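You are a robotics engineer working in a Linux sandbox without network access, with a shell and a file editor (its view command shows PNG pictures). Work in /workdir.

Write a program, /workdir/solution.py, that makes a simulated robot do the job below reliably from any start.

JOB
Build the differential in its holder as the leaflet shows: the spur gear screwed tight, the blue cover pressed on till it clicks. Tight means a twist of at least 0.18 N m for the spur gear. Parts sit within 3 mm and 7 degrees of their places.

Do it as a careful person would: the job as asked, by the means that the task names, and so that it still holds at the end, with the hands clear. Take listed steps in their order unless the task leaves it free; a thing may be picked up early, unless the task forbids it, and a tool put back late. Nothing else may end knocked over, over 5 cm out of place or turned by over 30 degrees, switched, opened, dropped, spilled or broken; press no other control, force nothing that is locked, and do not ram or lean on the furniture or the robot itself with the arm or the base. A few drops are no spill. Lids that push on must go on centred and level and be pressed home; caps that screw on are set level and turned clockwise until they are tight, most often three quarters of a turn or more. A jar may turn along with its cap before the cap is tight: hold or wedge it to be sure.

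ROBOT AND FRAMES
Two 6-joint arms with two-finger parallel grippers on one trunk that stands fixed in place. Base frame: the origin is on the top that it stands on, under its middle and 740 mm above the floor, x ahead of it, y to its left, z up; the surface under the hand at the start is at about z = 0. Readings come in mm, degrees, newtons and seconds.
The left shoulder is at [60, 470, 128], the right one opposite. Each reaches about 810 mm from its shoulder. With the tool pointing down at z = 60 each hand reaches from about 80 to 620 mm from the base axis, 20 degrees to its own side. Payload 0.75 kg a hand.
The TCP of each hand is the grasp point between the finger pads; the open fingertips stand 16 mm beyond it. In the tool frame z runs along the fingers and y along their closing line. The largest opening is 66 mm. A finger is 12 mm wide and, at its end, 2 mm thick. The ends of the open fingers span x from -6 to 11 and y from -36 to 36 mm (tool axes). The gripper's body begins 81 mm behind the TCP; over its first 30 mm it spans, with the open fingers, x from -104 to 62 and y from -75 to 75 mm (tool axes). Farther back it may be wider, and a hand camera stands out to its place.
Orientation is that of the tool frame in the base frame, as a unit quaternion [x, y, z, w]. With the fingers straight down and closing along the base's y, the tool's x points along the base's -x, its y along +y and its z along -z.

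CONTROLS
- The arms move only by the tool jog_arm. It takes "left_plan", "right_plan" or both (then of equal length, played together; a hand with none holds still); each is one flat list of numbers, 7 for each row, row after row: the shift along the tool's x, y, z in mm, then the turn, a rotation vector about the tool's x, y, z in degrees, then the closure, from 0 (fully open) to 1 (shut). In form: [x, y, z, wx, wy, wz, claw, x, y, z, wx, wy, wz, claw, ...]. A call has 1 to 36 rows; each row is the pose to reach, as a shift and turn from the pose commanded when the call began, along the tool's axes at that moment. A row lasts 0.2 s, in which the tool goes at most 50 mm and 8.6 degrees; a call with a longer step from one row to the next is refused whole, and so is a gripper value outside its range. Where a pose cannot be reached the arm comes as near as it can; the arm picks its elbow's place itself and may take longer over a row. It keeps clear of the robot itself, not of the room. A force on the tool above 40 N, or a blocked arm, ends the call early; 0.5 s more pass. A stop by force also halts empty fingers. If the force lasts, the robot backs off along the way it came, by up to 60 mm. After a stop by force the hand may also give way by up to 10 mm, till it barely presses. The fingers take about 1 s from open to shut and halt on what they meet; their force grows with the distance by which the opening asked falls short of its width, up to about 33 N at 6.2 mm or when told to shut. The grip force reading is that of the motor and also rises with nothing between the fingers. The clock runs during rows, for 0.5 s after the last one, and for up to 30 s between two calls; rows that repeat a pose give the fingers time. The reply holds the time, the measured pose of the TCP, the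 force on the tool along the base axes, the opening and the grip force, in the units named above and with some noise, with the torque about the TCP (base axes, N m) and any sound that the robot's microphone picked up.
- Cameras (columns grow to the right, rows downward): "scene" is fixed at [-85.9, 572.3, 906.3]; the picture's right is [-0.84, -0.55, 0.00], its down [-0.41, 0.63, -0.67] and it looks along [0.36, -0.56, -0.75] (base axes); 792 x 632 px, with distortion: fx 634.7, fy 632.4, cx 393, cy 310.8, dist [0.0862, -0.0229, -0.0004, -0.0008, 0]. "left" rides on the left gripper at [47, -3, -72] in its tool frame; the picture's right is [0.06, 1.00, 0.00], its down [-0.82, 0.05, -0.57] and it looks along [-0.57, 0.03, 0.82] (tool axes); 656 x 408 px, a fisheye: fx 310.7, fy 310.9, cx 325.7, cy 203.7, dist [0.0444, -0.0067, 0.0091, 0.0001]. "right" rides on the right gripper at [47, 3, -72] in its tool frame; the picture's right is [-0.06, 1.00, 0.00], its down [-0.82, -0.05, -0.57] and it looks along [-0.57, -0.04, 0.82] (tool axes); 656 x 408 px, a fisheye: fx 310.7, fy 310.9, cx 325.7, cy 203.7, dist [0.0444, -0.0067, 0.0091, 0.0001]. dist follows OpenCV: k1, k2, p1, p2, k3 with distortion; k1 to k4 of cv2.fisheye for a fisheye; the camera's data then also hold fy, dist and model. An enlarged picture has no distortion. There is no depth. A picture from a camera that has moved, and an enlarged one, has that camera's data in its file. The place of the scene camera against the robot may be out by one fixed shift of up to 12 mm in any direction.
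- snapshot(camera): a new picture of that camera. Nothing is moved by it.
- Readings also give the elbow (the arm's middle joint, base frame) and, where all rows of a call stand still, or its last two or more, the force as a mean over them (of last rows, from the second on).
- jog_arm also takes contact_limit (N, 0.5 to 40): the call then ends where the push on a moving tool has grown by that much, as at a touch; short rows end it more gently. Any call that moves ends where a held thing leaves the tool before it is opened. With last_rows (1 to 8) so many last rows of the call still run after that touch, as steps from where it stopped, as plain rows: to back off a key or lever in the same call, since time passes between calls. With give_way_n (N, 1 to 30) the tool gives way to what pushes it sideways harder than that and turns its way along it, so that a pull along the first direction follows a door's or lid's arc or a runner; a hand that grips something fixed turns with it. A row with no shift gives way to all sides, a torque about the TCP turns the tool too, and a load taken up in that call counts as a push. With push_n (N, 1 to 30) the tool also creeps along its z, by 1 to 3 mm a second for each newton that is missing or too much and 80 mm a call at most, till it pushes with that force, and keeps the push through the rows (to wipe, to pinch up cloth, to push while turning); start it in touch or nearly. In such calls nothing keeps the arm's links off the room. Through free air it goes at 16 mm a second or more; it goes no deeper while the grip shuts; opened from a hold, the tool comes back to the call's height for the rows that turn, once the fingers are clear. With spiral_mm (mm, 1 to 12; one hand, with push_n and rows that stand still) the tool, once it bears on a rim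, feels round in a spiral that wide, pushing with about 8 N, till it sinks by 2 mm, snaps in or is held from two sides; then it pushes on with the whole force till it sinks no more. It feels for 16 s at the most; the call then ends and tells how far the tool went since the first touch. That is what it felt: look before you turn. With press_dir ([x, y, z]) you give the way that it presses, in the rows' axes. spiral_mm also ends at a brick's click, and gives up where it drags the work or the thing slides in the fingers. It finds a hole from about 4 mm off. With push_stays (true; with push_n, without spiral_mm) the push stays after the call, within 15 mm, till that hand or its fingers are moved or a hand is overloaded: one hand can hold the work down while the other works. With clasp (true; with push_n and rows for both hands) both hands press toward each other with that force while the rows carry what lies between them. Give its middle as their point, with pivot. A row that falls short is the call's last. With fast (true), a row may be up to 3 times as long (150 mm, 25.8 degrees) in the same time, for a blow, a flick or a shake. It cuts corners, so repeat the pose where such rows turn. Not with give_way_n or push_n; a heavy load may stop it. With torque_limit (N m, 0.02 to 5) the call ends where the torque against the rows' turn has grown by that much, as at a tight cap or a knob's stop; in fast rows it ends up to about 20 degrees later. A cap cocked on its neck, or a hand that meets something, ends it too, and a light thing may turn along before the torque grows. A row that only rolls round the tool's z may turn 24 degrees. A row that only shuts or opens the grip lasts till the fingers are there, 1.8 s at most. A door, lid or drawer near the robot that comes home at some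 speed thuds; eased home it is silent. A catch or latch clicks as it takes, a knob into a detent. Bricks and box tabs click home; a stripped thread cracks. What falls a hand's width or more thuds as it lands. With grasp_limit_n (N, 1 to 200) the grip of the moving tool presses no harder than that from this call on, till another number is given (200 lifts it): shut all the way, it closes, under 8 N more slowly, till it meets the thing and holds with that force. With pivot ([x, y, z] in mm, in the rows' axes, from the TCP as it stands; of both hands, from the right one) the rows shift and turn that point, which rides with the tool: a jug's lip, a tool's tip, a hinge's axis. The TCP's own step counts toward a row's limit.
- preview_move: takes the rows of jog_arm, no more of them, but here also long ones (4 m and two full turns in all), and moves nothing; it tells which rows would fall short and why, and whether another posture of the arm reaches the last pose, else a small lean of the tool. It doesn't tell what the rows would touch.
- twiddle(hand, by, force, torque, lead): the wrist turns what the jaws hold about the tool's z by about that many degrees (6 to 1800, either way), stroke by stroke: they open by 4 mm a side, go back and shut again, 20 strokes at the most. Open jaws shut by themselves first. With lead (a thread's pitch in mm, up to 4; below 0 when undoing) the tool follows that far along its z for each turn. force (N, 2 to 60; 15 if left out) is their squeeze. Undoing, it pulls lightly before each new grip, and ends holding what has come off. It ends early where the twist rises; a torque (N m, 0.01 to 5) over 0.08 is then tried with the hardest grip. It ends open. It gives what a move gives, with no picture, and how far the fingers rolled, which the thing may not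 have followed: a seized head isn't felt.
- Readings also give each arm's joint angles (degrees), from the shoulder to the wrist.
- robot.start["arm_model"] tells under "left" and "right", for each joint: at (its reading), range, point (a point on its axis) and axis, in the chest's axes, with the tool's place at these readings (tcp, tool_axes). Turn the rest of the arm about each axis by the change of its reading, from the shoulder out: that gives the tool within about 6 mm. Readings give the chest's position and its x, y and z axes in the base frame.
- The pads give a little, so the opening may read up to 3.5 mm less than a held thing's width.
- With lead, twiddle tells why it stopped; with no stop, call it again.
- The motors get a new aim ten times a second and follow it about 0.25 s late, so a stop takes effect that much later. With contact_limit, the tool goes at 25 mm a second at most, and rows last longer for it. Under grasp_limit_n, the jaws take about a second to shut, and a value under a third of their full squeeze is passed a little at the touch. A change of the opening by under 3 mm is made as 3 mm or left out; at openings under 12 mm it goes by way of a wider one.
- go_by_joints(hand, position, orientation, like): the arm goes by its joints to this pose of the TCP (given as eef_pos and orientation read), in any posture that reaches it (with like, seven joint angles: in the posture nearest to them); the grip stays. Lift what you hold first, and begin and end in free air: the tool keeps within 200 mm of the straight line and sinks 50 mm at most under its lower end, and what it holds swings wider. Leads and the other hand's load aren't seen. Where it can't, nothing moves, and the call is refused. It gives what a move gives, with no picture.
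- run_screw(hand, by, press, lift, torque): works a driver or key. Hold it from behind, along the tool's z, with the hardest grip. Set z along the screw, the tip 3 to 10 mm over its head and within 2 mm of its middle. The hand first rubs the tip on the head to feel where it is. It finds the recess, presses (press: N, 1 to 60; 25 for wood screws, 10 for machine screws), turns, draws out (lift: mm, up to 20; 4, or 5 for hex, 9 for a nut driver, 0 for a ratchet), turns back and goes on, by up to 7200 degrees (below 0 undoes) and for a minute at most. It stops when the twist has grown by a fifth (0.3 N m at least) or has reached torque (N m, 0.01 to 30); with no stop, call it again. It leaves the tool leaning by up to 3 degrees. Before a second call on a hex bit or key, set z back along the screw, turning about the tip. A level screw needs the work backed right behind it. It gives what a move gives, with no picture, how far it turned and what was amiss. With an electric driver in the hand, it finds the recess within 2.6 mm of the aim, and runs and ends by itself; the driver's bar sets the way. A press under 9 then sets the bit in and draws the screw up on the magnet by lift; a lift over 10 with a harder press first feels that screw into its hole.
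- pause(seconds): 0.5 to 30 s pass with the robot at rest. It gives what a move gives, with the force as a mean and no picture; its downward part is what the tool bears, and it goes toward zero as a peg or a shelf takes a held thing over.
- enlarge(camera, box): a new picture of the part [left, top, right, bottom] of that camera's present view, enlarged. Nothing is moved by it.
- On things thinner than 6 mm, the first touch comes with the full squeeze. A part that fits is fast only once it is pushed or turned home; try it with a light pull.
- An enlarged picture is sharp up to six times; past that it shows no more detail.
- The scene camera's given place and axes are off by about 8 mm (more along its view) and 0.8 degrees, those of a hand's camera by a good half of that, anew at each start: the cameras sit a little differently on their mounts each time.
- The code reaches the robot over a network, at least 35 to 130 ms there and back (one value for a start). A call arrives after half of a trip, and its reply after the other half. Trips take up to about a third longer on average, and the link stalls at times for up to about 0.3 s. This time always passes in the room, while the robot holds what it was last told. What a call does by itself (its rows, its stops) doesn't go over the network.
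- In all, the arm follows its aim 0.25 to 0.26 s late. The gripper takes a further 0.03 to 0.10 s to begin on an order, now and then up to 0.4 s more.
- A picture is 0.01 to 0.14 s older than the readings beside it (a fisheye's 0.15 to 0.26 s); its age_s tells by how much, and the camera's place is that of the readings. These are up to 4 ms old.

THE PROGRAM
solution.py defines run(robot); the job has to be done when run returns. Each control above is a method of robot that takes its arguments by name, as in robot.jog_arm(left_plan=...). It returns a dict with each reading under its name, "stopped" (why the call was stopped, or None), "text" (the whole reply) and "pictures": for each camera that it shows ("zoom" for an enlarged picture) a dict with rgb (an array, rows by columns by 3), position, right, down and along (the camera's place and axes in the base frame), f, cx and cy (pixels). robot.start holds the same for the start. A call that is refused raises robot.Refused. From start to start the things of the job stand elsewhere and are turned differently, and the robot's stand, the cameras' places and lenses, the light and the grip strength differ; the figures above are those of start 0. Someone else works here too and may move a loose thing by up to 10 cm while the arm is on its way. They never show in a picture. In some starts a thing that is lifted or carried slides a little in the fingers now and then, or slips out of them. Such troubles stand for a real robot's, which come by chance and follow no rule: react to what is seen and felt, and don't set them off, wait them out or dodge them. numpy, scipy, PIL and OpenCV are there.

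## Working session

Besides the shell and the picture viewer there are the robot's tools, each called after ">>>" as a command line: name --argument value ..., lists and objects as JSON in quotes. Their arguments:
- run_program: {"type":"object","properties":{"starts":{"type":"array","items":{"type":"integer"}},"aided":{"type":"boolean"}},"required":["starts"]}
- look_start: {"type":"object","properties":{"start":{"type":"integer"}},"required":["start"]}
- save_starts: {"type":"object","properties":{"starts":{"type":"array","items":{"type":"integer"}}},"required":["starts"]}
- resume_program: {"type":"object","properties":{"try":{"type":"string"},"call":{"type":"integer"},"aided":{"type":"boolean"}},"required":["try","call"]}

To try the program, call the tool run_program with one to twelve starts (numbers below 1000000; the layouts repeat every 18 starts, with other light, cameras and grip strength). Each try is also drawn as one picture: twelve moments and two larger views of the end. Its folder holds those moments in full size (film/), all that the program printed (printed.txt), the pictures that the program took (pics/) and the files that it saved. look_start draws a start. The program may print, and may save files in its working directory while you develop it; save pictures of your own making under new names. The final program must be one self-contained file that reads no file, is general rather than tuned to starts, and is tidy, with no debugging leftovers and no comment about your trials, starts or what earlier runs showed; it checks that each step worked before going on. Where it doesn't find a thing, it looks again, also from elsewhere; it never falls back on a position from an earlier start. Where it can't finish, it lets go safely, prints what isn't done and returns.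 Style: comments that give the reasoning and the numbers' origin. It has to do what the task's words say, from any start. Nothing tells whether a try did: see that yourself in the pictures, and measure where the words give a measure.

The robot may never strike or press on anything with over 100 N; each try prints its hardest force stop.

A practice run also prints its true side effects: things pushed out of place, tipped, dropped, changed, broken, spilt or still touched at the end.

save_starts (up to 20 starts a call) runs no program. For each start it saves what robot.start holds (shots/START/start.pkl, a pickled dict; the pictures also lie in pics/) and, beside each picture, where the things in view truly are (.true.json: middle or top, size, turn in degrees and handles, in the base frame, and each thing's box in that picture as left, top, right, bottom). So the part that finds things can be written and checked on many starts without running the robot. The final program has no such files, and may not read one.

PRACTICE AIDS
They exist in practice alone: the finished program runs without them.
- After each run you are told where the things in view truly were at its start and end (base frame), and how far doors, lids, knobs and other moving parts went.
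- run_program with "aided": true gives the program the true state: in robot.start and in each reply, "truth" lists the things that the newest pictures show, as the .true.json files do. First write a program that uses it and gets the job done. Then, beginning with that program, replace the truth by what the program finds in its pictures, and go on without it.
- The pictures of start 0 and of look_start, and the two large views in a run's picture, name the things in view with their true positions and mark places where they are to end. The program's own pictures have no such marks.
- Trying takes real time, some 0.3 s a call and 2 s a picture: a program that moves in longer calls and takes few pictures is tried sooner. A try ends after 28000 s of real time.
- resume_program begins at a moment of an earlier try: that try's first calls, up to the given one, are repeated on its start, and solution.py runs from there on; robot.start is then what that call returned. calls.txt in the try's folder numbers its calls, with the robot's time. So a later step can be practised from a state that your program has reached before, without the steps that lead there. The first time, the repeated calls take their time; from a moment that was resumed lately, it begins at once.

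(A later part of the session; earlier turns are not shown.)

```bash
cd /workdir; cat header.txt; cat src/10_vision.py
```

```text
"""Builds the differential in its holder.

All measuring is done with enlarged pictures from the hands' cameras, by fitting the things' edges to them.
The program first calibrates each camera against its fingers and each arm against the holder, and looks
over the table for the eleven parts. Each part is then picked up, measured in the hand together with the
holder, lined up, lowered and checked on its seat; a part that was moved or lost is looked for again.
The spur gear is screwed on by its rim till the twist says it is tight, and the cover pressed till it clicks.

Units are mm, degrees, N and N m, in the base frame unless said otherwise.
"""
from dataclasses import dataclass, field
from itertools import combinations, product

import cv2
import numpy as np
from scipy.optimize import least_squares
from scipy.spatial.transform import Rotation

X, Y, Z = np.eye(3)
EDGE = 0.05                              # the gradient that counts as half an edge: about thrice the grain's


def unit(v):
    v = np.asarray(v, float)
    return v / (np.linalg.norm(v, axis=-1, keepdims=True) + 1e-12)


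def turn(vector):
    """Rotation matrix of a rotation vector in degrees."""
    return cv2.Rodrigues(np.radians(np.array(vector, float)))[0]


def turn_of(R):
    """Rotation vector, in degrees, of a rotation matrix."""
    return Rotation.from_matrix(R).as_rotvec(degrees=True)


def swing(a, b):
    """Smallest rotation vector (degrees) that takes direction a to direction b."""
    c = np.cross(unit(a), unit(b))
    return unit(c) * np.degrees(np.arctan2(np.linalg.norm(c), unit(a) @ unit(b)))


def wrap(angle, period=360.0):
    return (angle + period / 2) % period - period / 2


class Pose:
    """A rigid placement: p is the origin (mm), the columns of R are the axes."""

    def __init__(self, p=(0, 0, 0), R=np.eye(3)):
        self.p, self.R = np.array(p, float), np.array(R, float)

    def __mul__(self, other):
        return Pose(self.p + self.R @ other.p, self.R @ other.R)

    def __call__(self, points):
        return np.asarray(points, float) @ self.R.T + self.p

    def inv(self):
        return Pose(-self.R.T @ self.p, self.R.T)

    def moved(self, shift=(0, 0, 0), rotation=(0, 0, 0)):
        """Shifted, and turned about its own origin, both in the parent frame."""
        return Pose(self.p + shift, turn(rotation) @ self.R)

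    @property
    def axis(self):
        return self.R[:, 2]

    @property
    def yaw(self):
        R = turn(swing(self.axis, Z if self.axis[2] > 0 else -Z)) @ self.R
        return np.degrees(np.arctan2(R[1, 0], R[0, 0]))


def flat(x, y, z=0.0, yaw=0.0):
    return Pose((x, y, z), turn(Z * yaw))


def tilt_of(pose):
    return np.degrees(np.arccos(np.clip(pose.axis[2], -1, 1)))


def apart(a, b):
    """Distance on the table."""
    return np.linalg.norm((a - b)[:2])


class Shape:
    """Edges and rough solids of a thing, in its own frame (z up, origin under its middle)."""

    def __init__(self):
        self.curves, self.walls, self.solids = [], [], []

    def ring(self, r, z, at=(0, 0), keep=None):
        a = np.linspace(0, 2 * np.pi, max(16, int(2 * np.pi * r / 0.5)), endpoint=False)
        if keep is not None:
            a = a[keep(np.degrees(a))]
        c, s = np.cos(a), np.sin(a)
        self.curves.append((np.c_[at[0] + r * c, at[1] + r * s, z + 0 * a], np.c_[-s, c, 0 * a]))
        return self

    def line(self, a, b, trim=0.5):
        a, b = np.array(a, float), np.array(b, float)
        length = np.linalg.norm(b - a)
        s = np.arange(trim, length - trim + 1e-6, 0.5)[:, None] / length
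        self.curves.append((a + s * (b - a), np.tile((b - a) / length, (len(s), 1))))
        return self

    def wall(self, r, z0, z1, at=(0, 0)):
        """A cylinder's side, which shows as two outline strokes that depend on the view."""
        self.walls.append((r, np.array([*at, z0], float), np.array([*at, z1], float)))
        return self

    def tube(self, inner, outer, z0, z1, at=(0, 0)):
        """A solid that hides what lies behind it; a little undersize so that it spares its own edges."""
        def inside(P, m=0.25):
            r = np.hypot(P[..., 0] - at[0], P[..., 1] - at[1])
            return (r > (inner + m if inner else -1)) & (r < outer - m) & (P[..., 2] > z0 - 0.01) & (P[..., 2] < z1 - m)
        self.solids.append(inside)
        return self

    def block(self, low, high):
        low, high = np.array(low) + 0.25, np.array(high) - 0.25
        self.solids.append(lambda P: ((P > low) & (P < high)).all(-1))
        return self

    def add(self, other, pose, edges=True):
        if edges:
            self.curves += [(pose(P), T @ pose.R.T) for P, T in other.curves]
            self.walls += [(r, pose(a), pose(b)) for r, a, b in other.walls]
        back = pose.inv()
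        self.solids.append(lambda P: other.inside(back(P)))
        return self

    def inside(self, P):
        hit = np.zeros(P.shape[:-1], bool)
        for solid in self.solids:
            hit |= solid(P)
        return hit

    def edges(self, eye):
        """Edge points and their tangents, with the outlines as seen from eye."""
        curves = list(self.curves)
        for r, a, b in self.walls:
            axis = unit(b - a)
            d = eye - a - (eye - a) @ axis * axis
            reach = np.linalg.norm(d)
            if reach > 1.3 * r:
                for side in (1, -1):
                    out = r * (r / reach * unit(d) + side * np.sqrt(1 - (r / reach) ** 2) * np.cross(axis, unit(d)))
                    curves += Shape().line(a + out, b + out).curves
        return np.vstack([c[0] for c in curves]), np.vstack([c[1] for c in curves])


def camera_pose(picture):
    axes = np.array([picture[k] for k in ("right", "down", "along")], float).T
    return Pose(picture["position"], Rotation.from_matrix(axes).as_matrix())


class View:
    """An enlarged (so undistorted) picture, with the means to find shapes in it."""

    def __init__(self, picture):
        self.rgb = np.ascontiguousarray(picture["rgb"])
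        self.cam = camera_pose(picture)
        self.f, self.c = float(picture["f"]), np.array([picture["cx"], picture["cy"]], float)
        self.size = np.array(self.rgb.shape[1::-1])
        self.blockers = []
        self._tensors = {}

    def project(self, P):
        Q = (np.asarray(P) - self.cam.p) @ self.cam.R
        return self.f * Q[..., :2] / np.maximum(Q[..., 2:], 1.0) + self.c

    def ray(self, uv):
        d = (np.asarray(uv, float) - self.c) / self.f
        return unit(np.concatenate([d, np.ones(d.shape[:-1] + (1,))], -1) @ self.cam.R.T)

    def pixel_mm(self, point):
        return (point - self.cam.p) @ self.cam.axis / self.f

    def tensor(self, blur):
        """Colour gradients' outer product. The square root evens out grain between dark and light."""
        if blur not in self._tensors:
            image = cv2.GaussianBlur(np.sqrt(self.rgb.astype(np.float32) + 6), (0, 0), blur)
            gx, gy = (cv2.Sobel(image, cv2.CV_32F, *d) * (blur / 8) for d in ((1, 0), (0, 1)))
            self._tensors[blur] = np.dstack([(gx * gx).mean(2), (gx * gy).mean(2), (gy * gy).mean(2)])
        return self._tensors[blur]

    def contrast(self, uv, normal, blur):
        """Gradient across an edge of this normal at uv (2-D arrays of points), less that along it."""
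        t = cv2.remap(self.tensor(blur), uv.astype(np.float32), None, cv2.INTER_LINEAR)
        nx, ny = normal[..., 0], normal[..., 1]
        across = t[..., 0] * nx * nx + 2 * t[..., 1] * nx * ny + t[..., 2] * ny * ny
        along = t[..., 0] + t[..., 2] - across
        return np.maximum(np.sqrt(np.maximum(across, 0)) - 1.5 * np.sqrt(np.maximum(along, 0)), 0)

    def visible(self, shape, pose, count):
        """About count edge points of the shape (own frame) that nothing known hides, with tangents."""
        eye = pose.inv()(self.cam.p)
        P, T = shape.edges(eye)
        uv = self.project(pose(P))
        keep = np.flatnonzero(((uv > 4) & (uv < self.size - 5)).all(1))
        keep = keep[::max(1, len(keep) // (2 * count))]
        P, T = P[keep], T[keep]
        steps = np.r_[0.5:6:0.6, 6:30:1.2, 30:130:2.5]
        rays = P[:, None] + steps[:, None] * unit(eye - P)[:, None]
        hidden = shape.inside(rays).any(1)
        for other, place in self.blockers:
            hidden |= other.inside((place.inv() * pose)(rays)).any(1)
        return P[~hidden], T[~hidden]

    def normals(self, P, T):
        uv = self.project(P)
        d = unit(self.project(P + 0.05 * T) - uv)
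        return uv, np.stack([-d[..., 1], d[..., 0]], -1)

    def scores(self, shape, pose, shifts, blur, count=150):
        """Mean edge support (0 to 1) of the shape at pose, for each of many shifts."""
        P, T = self.visible(shape, pose, count)
        if len(P) < 12:
            return np.zeros(len(shifts))
        P = pose(P)
        _, normal = self.normals(P, T @ pose.R.T)
        out = []
        for i in range(0, len(shifts), 4000):
            e = self.contrast(self.project(P + shifts[i:i + 4000, None]), normal, blur)
            out.append((e / (e + EDGE)).mean(1))
        return np.concatenate(out)

    def refine(self, shape, start, prior=None, spread=(5.0, 5.0), reach=6.0, count=350):
        """Pull the shape's edges onto the picture's, from reach pixels away.

        Each edge point weighs all the gradient peaks on its normal by strength and nearness, and the
        nearness scale shrinks round by round. spread (mm, degrees; one value or three of each) says how
        far the pose may be from prior. The result carries the share of edge points that found an edge."""
        prior = prior or start
        stiffness = 1 / np.r_[np.broadcast_to(spread[0], 3), np.radians(np.broadcast_to(spread[1], 3))] ** 2
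        pose = Pose(start.p, start.R)
        pose.support, pose.points = 0.0, 0
        scales = np.r_[np.geomspace(max(reach / 2, 0.8), 0.7, 6), 0.7]
        for i, scale in enumerate(scales):
            if i % 3 == 0:
                P0, T0 = self.visible(shape, pose, count)
            if len(P0) < 20:
                break
            P = pose(P0)
            uv, normal = self.normals(P, T0 @ pose.R.T)
            s = np.arange(-np.ceil(3 * scale + 1), np.ceil(3 * scale + 1) + 0.1, 0.5)
            e = self.contrast(uv[:, None] + s[:, None] * normal[:, None], normal[:, None], 1.0)
            left, mid, right = e[:, :-2], e[:, 1:-1], e[:, 2:]
            peak = (mid > left) & (mid >= right)
            place = s[1:-1] + 0.25 * (left - right) / np.minimum(left - 2 * mid + right, -1e-9) * peak
            strength = peak * mid ** 2 / (mid ** 2 + EDGE ** 2)
            Q = (P - self.cam.p) @ self.cam.R
            g = np.c_[normal, -(normal * Q[:, :2]).sum(1) / Q[:, 2]] * (self.f / Q[:, 2:]) @ self.cam.R.T
            J = np.c_[g, np.cross(P - pose.p, g)]
            offset = np.r_[pose.p - prior.p, np.radians(turn_of(pose.R @ prior.R.T))]
            step = np.zeros(6)
            for _ in range(5):
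                near = strength * np.exp(-0.5 * ((place - (J @ step)[:, None]) / scale) ** 2)
                total = near.sum(1)
                aim = (near * place).sum(1) / (total + 1e-9)
                # Neighbouring points share their errors, so the picture counts as 40 measurements.
                w = total / (total + 0.3) * 40 / len(P) / (0.5 * scale) ** 2
                H = J.T @ (w[:, None] * J) + np.diag(stiffness)
                step = np.linalg.solve(H, J.T @ (w * aim) - stiffness * offset)
            pose = pose.moved(step[:3], np.degrees(step[3:]))
            pose.support, pose.points = float(np.minimum(total, 1).mean()), len(P)
        return pose

    def search(self, shape, guess, span, yaws=(0,), tilts=((0, 0),), depths=(0,), spread=(5.0, 5.0), tries=3):
        """The best fit within span mm of the guess, trying it turned, tilted and at other distances."""
        pixel = max(self.pixel_mm(guess.p), 0.05)
        blur = 1.5 if span < 60 * pixel else 2.5
        axis = np.arange(-span, span + 1e-6, blur * pixel * 1.2)
        plane = np.stack(np.meshgrid(axis, axis, [0.0]), -1).reshape(-1, 3)
        sight = unit(guess.p - self.cam.p)
        found = []
        for yaw, tilt, depth in product(yaws, tilts, depths):
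            start = (guess * flat(0, 0, 0, yaw)).moved(sight * depth, (*tilt, 0))
            s = self.scores(shape, start, plane, blur, 100).reshape(len(axis), -1)
            tops = np.flatnonzero(s >= cv2.dilate(s, np.ones((5, 5))))
            found += [(s.flat[k], start.moved(plane[k])) for k in tops[np.argsort(-s.flat[tops])[:tries]]]
        found.sort(key=lambda f: -f[0])
        fits = [self.refine(shape, start, spread=spread, reach=3 * blur) for _, start in found[:tries]]
        return max(fits, key=lambda f: f.support)


class Overhead:
    """A picture laid flat on the table, for spotting round things anywhere in it.

    A thing is told by its marks: (feature, inner radius, outer radius, height, full value). Seen from a
    camera at height H, a ring at height z lies on the table as a ring H / (H - z) times as large."""

    CELL = 0.7                   # mm a pixel

    def __init__(self, view, level):
        self.level, self.eye = level, view.cam.p - Z * level
        rays = view.ray(view.size * np.array([[0, 0], [0, 1], [1, 0], [1, 1]]))
        corners = np.clip(rays[:, :2] / np.maximum(-rays[:, 2:], 0.1), -1.2, 1.2) * self.eye[2]
        self.origin = corners.min(0)
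        x, y = np.meshgrid(*map(np.arange, self.origin, corners.max(0), [self.CELL] * 2))
        uv = view.project(view.cam.p + np.dstack([x, y, 0 * x - self.eye[2]])).astype(np.float32)
        image = cv2.remap(cv2.GaussianBlur(view.rgb.astype(np.float32), (0, 0), 0.8), uv, None,
                          cv2.INTER_LINEAR, borderMode=cv2.BORDER_REPLICATE)
        self.shown = ((uv > 2) & (uv < view.size - 3)).all(2).astype(np.float32)
        gx, gy = (cv2.Scharr(np.sqrt(image + 6), cv2.CV_32F, *d) / 32 for d in ((1, 0), (0, 1)))
        square = (gx * gx + gy * gy).mean(2) + 1e-9
        # The soft shade in a bore or round a foot is no edge: only what a blur takes away counts.
        soft = sum(cv2.GaussianBlur(g, (0, 0), 2) ** 2 for g in (gx, gy)).mean(2)
        sharp = np.maximum(np.sqrt(square) - np.sqrt(soft), 0) ** 2
        strength = self.shown * sharp / (sharp + EDGE ** 2) / square
        # An edge's direction as a doubled angle, so that it is the same from dark to light and back.
        self.edges = strength * (gx * gx - gy * gy).mean(2), strength * 2 * (gx * gy).mean(2)
        self.textures = {"busy": np.hypot(*self.edges), "plain": self.shown - np.hypot(*self.edges)}
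        r, g, b = np.moveaxis(np.log(image + 12), 2, 0)
        self.colours = {"red": r - g, "gold": np.minimum(r, g + 0.2) - b, "green": g - np.maximum(r, b), "blue": b - r}

    def mark(self, feature, inner, outer, height, full):
        """How well the mark shows (0 to 1) for a thing standing at each pixel."""
        scale = self.eye[2] / (self.eye[2] - height)
        n = int((outer + 7) * scale / self.CELL)
        y, x = np.mgrid[-n:n + 1, -n:n + 1] * (self.CELL / scale)
        radius, angle = np.hypot(x, y), np.arctan2(y, x)

        def band(inner, outer):
            weight = np.exp(-0.5 * (np.maximum(np.abs(radius - (inner + outer) / 2) - (outer - inner) / 2, 0) / 0.5) ** 2)
            return weight / weight.sum()

        def mean(image, kernel):
            return cv2.filter2D(image, -1, kernel, borderType=cv2.BORDER_CONSTANT)

        if feature in self.colours:              # against its surround, which takes out any colour cast
            value = mean(self.colours[feature], band(inner, outer) - band(outer + 3, outer + 6))
            value *= mean(self.shown, band(inner, outer)) > 0.6
        elif feature in self.textures:
            value = mean(self.textures[feature], band(inner, outer))
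        else:
            value = sum(mean(edge, band(inner, outer) * wave(2 * angle)) for edge, wave in zip(self.edges, (np.cos, np.sin)))
            value *= {"ring": 1, "teeth": -1}[feature]
        back = np.c_[scale * np.eye(2), (scale - 1) * self.origin / self.CELL]
        value = cv2.warpAffine(value, back, value.shape[::-1], flags=cv2.INTER_LINEAR | cv2.WARP_INVERSE_MAP)
        return np.clip(value / full, 0, 1)

    def peaks(self, score, count):
        """The highest peaks of a score, as (row, column, point on the table)."""
        rows, columns = np.nonzero((score >= cv2.dilate(score, np.ones((31, 31)))) & (score > 0.1))
        points = np.c_[self.eye[:2] + self.origin + self.CELL * np.c_[columns, rows], np.full(len(rows), self.level)]
        return [(rows[k], columns[k], points[k]) for k in np.argsort(-score[rows, columns])[:count]]

    def spots(self, marks, count):
        """The likeliest places of a thing with these marks, each with its likeness: the marks' geometric mean."""
        score = cv2.GaussianBlur(np.prod([self.mark(*mark) for mark in marks], 0) ** (1 / len(marks)), (0, 0), 0.7)
        return [(score[row, column], flat(*point)) for row, column, point in self.peaks(score, count)]

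    def lying_cups(self, count):
        """The likeliest middles of a cup on its side, each with the way in which its shaft points.

        Body and shaft each show two straight sides, and there are few such edges beside them."""
        ways, scores = [turn(Z * yaw) @ X for yaw in range(0, 360, 10)], []
        for way in ways:
            (x, y), across = way[:2], np.cross(Z, way)
            stroke = cv2.line(np.zeros((27, 27), np.float32), *((round(13 + d * x), round(13 + d * y)) for d in (-13, 13)), 1)
            side = cv2.dilate(self.edges[0] * float(y * y - x * x) - self.edges[1] * float(2 * x * y), np.ones((3, 3)))
            side = np.clip(cv2.filter2D(side, -1, stroke / stroke.sum()) / 0.7, 0, 1)

            def pair(along, radius):
                return [np.roll(side, -np.round((along * way + r * across)[:2] / self.CELL).astype(int), (1, 0))
                        for r in (radius, -radius)]
            beside = np.mean(pair(12, 11) + pair(-11, 15), 0)
            scores.append(cv2.GaussianBlur(np.prod(pair(-11, 9.6) + pair(12, 5.4), 0) ** 0.25 * (1 - 0.4 * beside), (0, 0), 1.0))
        scores = np.array(scores)
        return [(point, ways[scores[:, row, column].argmax()]) for row, column, point in self.peaks(scores.max(0), count)]
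```

```bash
cd /workdir; cat src/20_shapes.py src/30_arm.py
```

```text
# ---------------------------------------------------------------------------------------------------
# The things. All sizes are in mm and were measured from close pictures of them.

UPSIDE_DOWN = turn(X * 180)


def rings(*pairs, **where):
    shape = Shape()
    for r, z in pairs:
        shape.ring(r, z, **where)
    return shape


def flipped(shape, height):
    return Shape().add(shape, Pose((0, 0, height), UPSIDE_DOWN))


def cup_shape():
    """Shaft up."""
    shape = rings((9, 24), (5, 24), (5, 44.8), (3.8, 46), (9, 0.9), (8.2, 0), (6, 0))
    return shape.wall(9, 1, 23.6).wall(5, 24.4, 44.8).tube(6, 9, 0.4, 14).tube(0, 9, 14, 24).tube(0, 5, 23, 45.4)


def bearing_shape():
    shape = rings((13.4, 8), (12.3, 8), (10, 8), (9, 8), (14, 7.4), (8.2, 7.2), (14, 0.55))
    return shape.wall(14, 0.8, 7.2).tube(8.2, 14, 0.5, 7.5)


def bevel_shape():
    """Teeth up."""
    def cone(P):
        r, z = np.hypot(P[..., 0], P[..., 1]), P[..., 2]
        bore = 5.5 + np.maximum(0, np.abs(z - 4) - 3)
        return (r > bore) & (r < 17.4) & (z > 0.25) & (z < 7.75) & (z < 2.4 + (18 - r) * 0.58)
    shape = rings((9, 8), (6.25, 8), (5.2, 7), (17.7, 3.1), (17.5, 0), (6.25, 0), (5.2, 1))
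    shape.solids.append(cone)
    return shape


def spider_shape():
    """Origin in the middle of the cross, pins along x and y."""
    def cone(P):
        z = P[..., 2]
        return (z > 9.9) & (z < 16.5) & (np.hypot(P[..., 0], P[..., 1]) < 0.4 * z + 0.2)
    arm = rings((2.3, 22.1), (7, 16.75)).wall(2.5, 4.2, 9.2).wall(2.5, 17.4, 21.6).tube(0, 2.5, 0, 22.1)
    arm.solids.append(cone)
    for k in range(10):
        for y in (-0.52, 0.52):
            tooth = flat(0, 0, 0, 18 + 36 * k)
            arm.line(tooth([5, y, 9.45]), tooth([8.22, y, 16.15]))
    shape = Shape().block([-3.5] * 3, [3.5] * 3)
    for k in range(4):
        quarter = flat(0, 0, 0, 90 * k)
        shape.line(quarter([3.5, -3.5, 3.5]), quarter([3.5, 3.5, 3.5])).add(arm, quarter * Pose(R=turn(Y * 90)))
    return shape


def case_shape():
    """Flats across x and y, slots on the diagonals."""
    def body(P):
        x, y, z = np.abs(P[..., 0]), np.abs(P[..., 1]), P[..., 2]
        r = np.hypot(x, y)
        wall = (r > 19.3) & ((z < 23.7) | (np.abs(x - y) > 4.6) & ((z < 27.7) | (z < 37.2) & (r < 22.2)))
        return (z > 9.2) & (np.maximum(x, y) < 23.7) & (r < 26.7) & ((r > 5.5) & (z < 13.7) | wall)
    shape = rings((19, 37), (20, 38), (21.7, 38), (22.5, 37.2), keep=lambda a: np.abs(wrap(a - 45, 90)) > 10.3)
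    shape.ring(5.2, 14).solids.append(body)
    for z in (9, 28):
        shape.ring(27, z, keep=lambda a: np.abs(wrap(a, 90)) > 28)
    for k in range(4):
        side, slot = flat(0, 0, 0, 90 * k), flat(0, 0, 0, 90 * k + 45)
        for z in (9, 28):
            shape.line(side([24, -12.4, z]), side([24, 12.4, z]))
        for s in (1, -1):
            shape.line(side([24, 12.4 * s, 9]), side([24, 12.4 * s, 28]))
            for x in (18.8, 22.3):
                shape.line(slot([x, 2.9 * s, 28.3]), slot([x, 2.9 * s, 37]))
    return shape


def spur_shape():
    shape = rings((23.5, 14), (24.5, 13), (8, 14), (8, 21.2), (7.2, 22), (6.2, 22), (5.2, 21))
    return shape.wall(8, 14, 21.1).tube(5.3, 26.5, 0, 12).tube(5.3, 24, 0, 13.8).tube(5.6, 8, 0, 21.5)


def holder_shape():
    """The plate's long side and the jaws lie along y."""
    shape = rings((21.65, 34.8), (21.93, 8.25), (15.56, 35), (14.2, 33.7), (14.2, 32.1), (10.64, 32.1), (9.44, 30.8))
    shape.wall(22, 8.3, 34.3).tube(14.3, 22, 0, 34).tube(9.5, 22, 0, 31.3).block([-39.4, -54.1, -1], [39.4, 54.1, 7.8])
    for s in (1, -1):
        shape.line([39.44 * s, -53, 7.8], [39.44 * s, 53, 7.8]).line([-38, 54.13 * s, 7.8], [38, 54.13 * s, 7.8])
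        for y, z in ((33, 50), (26.5, 50), (24.5, 48)):
            shape.line([-10.5, y * s, z], [10.5, y * s, z])
        shape.block([-10.85, min(24.5 * s, 33 * s), 0], [10.85, max(24.5 * s, 33 * s), 49])
        for t in (1, -1):
            shape.ring(3.7, 11.4, (30 * t, 45.3 * s)).line([10.85 * t, 26.6 * s, 50], [10.85 * t, 32.5 * s, 50])
            for y in (24.5, 33):
                shape.line([10.85 * t, y * s, 8.8], [10.85 * t, y * s, 47.8])
    return shape


HOLDER = holder_shape()
SEAL = rings((26.8, 3), (23, 2.9), (23, 0.3), (27, 0.6)).tube(23, 27, 0, 3)
COVER = rings((17.22, 10.5), (10.45, 10.5), (9.55, 9.6), (9.55, 8.4), (17.45, 0.1))
COVER.wall(17.5, 0, 10.1).tube(9.6, 17.5, 8.4, 10.2).tube(14.2, 17.5, 0, 10.2)

# In the tool frame the fingertips are edges along x at z = TIP; PINCH is midway between them.
TIP, TIP_FAR, TIP_NEAR = 16.0, -1.35, 8.9
PINCH = np.array([(TIP_FAR + TIP_NEAR) / 2, 0, TIP])
BODY = [(x, y, -81) for x in (-104, -50, 0, 62) for y in (-75, -25, 25, 75)]     # the gripper's underside


def finger_shape(opening):
    """Both fingers in the tool frame: wedges that thicken and widen from the tips toward the wrist."""
    def wedges(P, margin=0.6):
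        x, y, h = P[..., 0], np.abs(P[..., 1]) - opening / 2, TIP - P[..., 2]
        return ((h > -margin) & (h < 70) & (y > 0.085 * h - margin) & (y < np.minimum(1 + 0.43 * h, 28) + margin)
                & (x > TIP_FAR - 0.32 * h - margin) & (x < TIP_NEAR + 0.21 * h + margin))
    shape = Shape()
    shape.solids.append(wedges)
    return shape


def finger_outline(opening):
    """The fingers' edges that the hand's camera sees best: tip, both sides, and the cut-out's point."""
    shape = Shape()
    for mirror in ([1, 1, 1], [1, -1, 1]):
        near, far = np.array([TIP_NEAR, opening / 2, TIP]), np.array([TIP_FAR, opening / 2, TIP])
        outer, point = near + [0, 1.04, 0], near + [-6.16, 1.66, -18]
        for start, run in ((near, far - near), (far, [-9.6, 2.55, -30]), (outer, [6.18, 12.84, -30]),
                           (point, [-4.18, 1.18, -12]), (point, [2.3, 1.2, -12])):
            shape.line(start * mirror, (start + run) * mirror)
    return shape


# ---------------------------------------------------------------------------------------------------
# The arms.

DOWN = np.diag([-1.0, 1.0, -1.0])
OPEN = 66.0
JOINTS = [0, 1, 3, 4, 5, 6]              # the readings hold a seventh joint that never moves
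# Measured by ramping each joint: how far it sags under gravity and trails through friction (degrees;
# the shoulder's are for 500 mm of reach and grow with it), and its stiffness (N m per radian).
SAG = np.array([0, -1.1, -0.55, 0, -0.1, 0])
FRICTION = np.array([0.25, 0.65, 0.5, 0.08, 0.15, 0.2])
STIFFNESS = np.array([40.0, 140.0, 130.0, 10.0, 37.0, 10.0])
# Upper arm and forearm make 606 mm; at 578 the elbow is still bent by 35 degrees.
STRETCH, WRIST = 578.0, np.array([0, 0, -200.0])
# The part of a hand's picture round and beyond the fingertips, and one with room for a ring held by its wall.
NEAR_BOX, WIDE_BOX = (178, 0, 478, 250), (120, 0, 470, 250)


class Trouble(Exception):
    """A step didn't go as planned; it may be tried again."""


def between(a, b, share):
    return Pose(a.p + share * (b.p - a.p), turn(share * turn_of(b.R @ a.R.T)) @ a.R)


def gap(a, b):
    """Distance (mm) and angle (degrees) between two poses."""
    return np.linalg.norm(b.p - a.p), np.linalg.norm(turn_of(b.R @ a.R.T))


def bearing_of(v):
    return np.degrees(np.arctan2(v[1], v[0]))


def hand_at(point, facing, lean=0.0):
    """Tool pose with the fingertips at point. facing is the compass bearing toward which the camera
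    looks; lean tips the fingers that way, about their closing line."""
    R = turn(Z * facing) @ turn(-Y * lean) @ DOWN
    return Pose(np.array(point, float) - R @ PINCH, R)


class Arm:
    """One arm. Its readings are off by a fixed angle in each joint (offset, found by Job.calibrate);
    pose and all goals are true poses, with that taken out."""

    def __init__(self, robot, side):
        self.robot, self.side = robot, side
        start = robot.start
        model = start["arm_model"][side]
        chest = Pose(start["chest position"], np.array(start["chest axes"]).T)
        self.zero, self.limits = np.array(model["at"])[JOINTS], np.array(model["range"])[JOINTS]
        self.points = chest(np.array(model["point"])[JOINTS])
        self.axes = unit(np.array(model["axis"])[JOINTS] @ chest.R.T)
        self.tool = chest * Pose(model["tcp"], Rotation.from_matrix(np.array(model["tool_axes"]).T).as_matrix())
        self.shoulder, self.sign = self.points[1], np.sign(self.points[1][1])
        self.offset, self.trim, self.heard = np.zeros(6), np.zeros((3, 6)), ""
        self.take(start)
        self.eye = self.pose.inv() * camera_pose(start["pictures"][side])
        self.claw = 0.0
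        self.elbow_limit = -np.inf               # the least y that the elbow may have
        self.aim_q, self.aim = self.q, self.pose  # the last command, as joint angles and as a pose

    def take(self, reply):
        """Note a reply. Pose and joint angles both come rounded; together they give finer angles."""
        self.reply, self.width = reply, reply[self.side + "_gripper_width"]
        self.force, self.moment = np.array(reply[self.side + "_wrist_force"]), np.array(reply[self.side + "_moment"])
        self.heard += str(reply.get("heard") or "")
        read = Pose(reply[self.side + "_eef_pos"], Rotation.from_quat(reply[self.side + "_orientation"]).as_matrix())
        q = np.array(reply[self.side + "_joint angles"], float)[JOINTS]
        pose, J = self.forward(q)
        rows = np.vstack([np.radians(J[:3]), J[3:], np.eye(6)])
        self.q = q + np.linalg.lstsq(rows, np.r_[read.p - pose.p, turn_of(read.R @ pose.R.T), np.zeros(6)], rcond=None)[0]

    @property
    def pose(self):
        return self.forward(self.q + self.offset)[0]

    @property
    def tips(self):
        return self.pose(PINCH)

    def forward(self, q):
        """The tool's pose at these joint angles, and its Jacobian (mm and radians per radian)."""
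        chain, axes, points = Pose(), [], []
        for axis, point, angle in zip(self.axes, self.points, q - self.zero):
            axes.append(chain.R @ axis)
            points.append(chain(point))
            R = turn(axis * angle)
            chain = chain * Pose(point - R @ point, R)
        pose = chain * self.tool
        return pose, np.c_[np.cross(axes, pose.p - np.array(points)), axes].T

    def inverse(self, pose, q):
        """Joint angles for a pose, by Newton's method from q."""
        q = np.array(q, float)
        for _ in range(30):
            now, J = self.forward(q)
            step = np.degrees(np.linalg.solve(J, np.r_[pose.p - now.p, np.radians(turn_of(pose.R @ now.R.T))]))
            size = np.abs(step).max()
            q += step * min(1, 15 / (size + 1e-9))
            if size < 0.05:
                return q
        raise Trouble("a pose is out of reach")

    def outward(self, point):
        return bearing_of(point - self.shoulder)

    def stretch(self, pose):
        return np.linalg.norm(pose(WRIST) - self.shoulder)

    def posture(self, pose):
        """True joint angles for a pose: elbow up, and the wrist rolled by less than half a turn."""
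        if self.stretch(pose) > STRETCH + 18:
            raise Trouble("a pose is out of reach")
        q = np.array([0, 20.0, 75, 0, 85, 0])
        q[0] = self.axes[0, 2] * wrap(self.outward(pose(WRIST)) - self.outward(self.forward(q)[0].p))
        now, J = self.forward(q)
        q[5] = np.sign(J[5, 5]) * wrap(pose.yaw - now.yaw)
        q = self.inverse(pose, q)
        if (q < self.limits[:, 0] + 3).any() or (q > self.limits[:, 1] - 3).any():
            raise Trouble("a pose is beyond a joint's range")
        base, shoulder = (turn(self.axes[k] * (q - self.offset - self.zero)[k]) for k in (0, 1))
        if (self.shoulder + base @ shoulder @ (self.points[2] - self.shoulder))[1] < self.elbow_limit:
            raise Trouble("the elbow would touch the wall")
        return q

    def reaches(self, *poses):
        try:
            return all(self.posture(pose) is not None for pose in poses)
        except Trouble:
            return False

    def allows(self, pose):
        """Whether the robot gets there without meeting itself, with some room for the arm's sag."""
        pose = pose.moved(8 * unit((self.shoulder - pose.p) * [1, 1, 0]) - 4 * Z)
        if not self.reaches(pose):
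            return False
        way = np.linspace(self.q, self.posture(pose) - self.offset, 4)[1:]
        reply = self.robot.preview_move(**self.rows([self.forward(q)[0] for q in way]))
        note("preview", reply["text"][:150])
        return "fall short" not in reply["text"]

    def raised(self, pose, height):
        """The pose with its fingertips at this height at least, and as much nearer or farther as that takes."""
        pose = pose.moved(Z * max(0, height - pose(PINCH)[2]))
        out = unit((pose(WRIST) - self.shoulder) * [1, 1, 0])
        return next(filter(self.reaches, (pose.moved(out * d) for d in sorted(range(-80, 81, 10), key=abs))), pose)

    def ahead(self, q, way):
        """The aim that brings the joints to the readings q, when each comes there in this way (1, -1 or 0)."""
        reach = np.linalg.norm((self.forward(q)[0].p - self.shoulder)[:2]) / 500
        return q + (SAG + FRICTION * way) * [1, reach, 1, 1, 1, 1] + self.trim[way, range(6)]

    def anchor(self):
        """Rows count from the commanded pose, which no reading tells; so command a known one."""
        self.aim_q = self.ahead(self.q, np.zeros(6, int))
        self.aim = self.forward(self.aim_q)[0]
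        try:
            self.take(self.robot.go_by_joints(hand=self.side, position=self.aim.p.tolist(),
                                              orientation=Rotation.from_matrix(self.aim.R).as_quat().tolist()))
        except self.robot.Refused:
            self.aim_q = self.q.copy()
            self.aim = self.forward(self.q)[0]

    def rows(self, poses):
        steps = [self.aim.inv() * pose for pose in poses]
        return {self.side + "_plan": [float(v) for step in steps for v in (*step.p, *turn_of(step.R), self.claw)]}

    def send(self, aims, **options):
        """Command a run of joint aims, cut up to suit the limits on rows (50 mm, 8.6 degrees) and calls."""
        poses = [self.aim]
        for q in aims:
            last, pose = poses[-1], self.forward(q)[0]
            distance, angle = gap(last, pose)
            n = int(max(distance / 45, angle / 8.3)) + 1
            poses += [between(last, pose, (i + 1) / n) for i in range(n)]
        for i in range(1, len(poses), 36):
            try:
                self.take(self.robot.jog_arm(**self.rows(poses[i:i + 36]), **options))
            except self.robot.Refused as why:
                raise Trouble(str(why))
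            self.aim = poses[:i + 36][-1]
            if self.reply["stopped"]:
                why = self.reply["stopped"]
                self.anchor()
                raise Trouble(why)
        self.aim_q = np.array(aims[-1])

    def load(self, force, q):
        """The turn of the joints' aims (degrees) that presses the fingertips with this force."""
        pose, J = self.forward(q)
        torque = J.T @ np.r_[force, np.cross(pose.R @ PINCH, force)] / 1000
        return np.degrees(torque / STIFFNESS)

    def move(self, goal, speed=30.0, touching=False, push=0.0):
        """Go straight to goal, at up to speed mm a row, easing in and out.

        With push, the move ends pressing down with so many newtons; the aims for that come from the
        joints' stiffness, since an aim that merely lay deeper would also shove sideways."""
        start, first, last = self.pose, self.q + self.offset, self.posture(goal)
        distance = np.linalg.norm(goal.p - start.p)
        n = int(max(1.5 * distance / speed, np.abs(last - first)[3:].max() / 5, 0.8 * np.sqrt(distance), push / 2)) + 2
        t = np.arange(1, n + 1) / n
        shares, path = t * t * (3 - 2 * t), [first]
        for share in shares:
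            R = self.forward(first + share * (last - first))[0].R
            path.append(self.inverse(Pose(start.p + share * (goal.p - start.p), R), path[-1]))
        moving, aims, bend = np.ptp(path, axis=0) > 0.05, [], self.load(-Z * push, last)
        for share, before, q in zip(shares, path, path[1:]):
            way = (np.sign(q - before) * moving).astype(int)
            aims.append(self.ahead(q - self.offset, way) + share * bend)
        self.send(aims + aims[-1:])
        if not (touching or push):
            error = last - self.offset - self.q
            if np.abs(error).max() > 4 or np.linalg.norm(self.pose.p - goal.p) > 20:
                self.anchor()
                raise Trouble("the arm didn't get where it was sent")
            self.trim[way, range(6)] += 0.2 * np.clip(error, -0.5, 0.5) * moving
            self.trim = np.clip(self.trim, -0.5, 0.5)

    def settle(self, goal, across=1.0, height=1.0, tries=10, speed=15.0, **options):
        """Move, and repeat while the fingertips are off: each command lands with about 1 mm of scatter."""
        for k in range(tries):
            self.move(goal, speed, **options)
            error = (self.tips - goal(PINCH)) / (1 + 0.06 * k)
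            if np.linalg.norm(error[:2]) < across and abs(error[2]) < height:
                break
        note("   settle", k + 1, self.tips - goal(PINCH))

    def shift(self, by, **options):
        self.move(self.pose.moved(by), **options)

    def roll(self, angle, step, lead=0.0, **options):
        """Turn the last joint alone, clockwise as seen from above, sinking by lead mm for each turn."""
        J = self.forward(self.q)[1]
        sink = np.degrees(np.linalg.solve(J, [0, 0, -lead / 360, 0, 0, 0]))
        way = sink - np.sign(J[5, 5]) * np.eye(6)[5]
        n = int(np.ceil(abs(angle) / step))
        self.send([self.aim_q + way * angle * min(i + 1, n) / n for i in range(n + 1)], **options)

    def grip(self, opening, **options):
        self.claw = float(np.clip(1 - opening / OPEN, 0, 1))
        self.send([self.aim_q] * 2, **options)

    def look(self, box=NEAR_BOX):
        view = View(self.robot.enlarge(camera=self.side, box=list(box))["pictures"]["zoom"])
        view.tool = self.pose
        view.cam = view.tool * self.eye
        view.blockers = [(finger_shape(self.width), view.tool)]
        return view

    def calibrate_eye(self):
        """The camera's given place is some millimetres off; its view of the fingers puts that right."""
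        view = self.look()
        view.cam, view.blockers = self.eye, []
        fit = view.search(finger_outline(self.width), Pose(), 14, depths=np.arange(-12, 13, 3), spread=(6, 0.5))
        if fit.support > 0.55:
            self.eye = fit.inv() * self.eye
        return fit.support > 0.55
```

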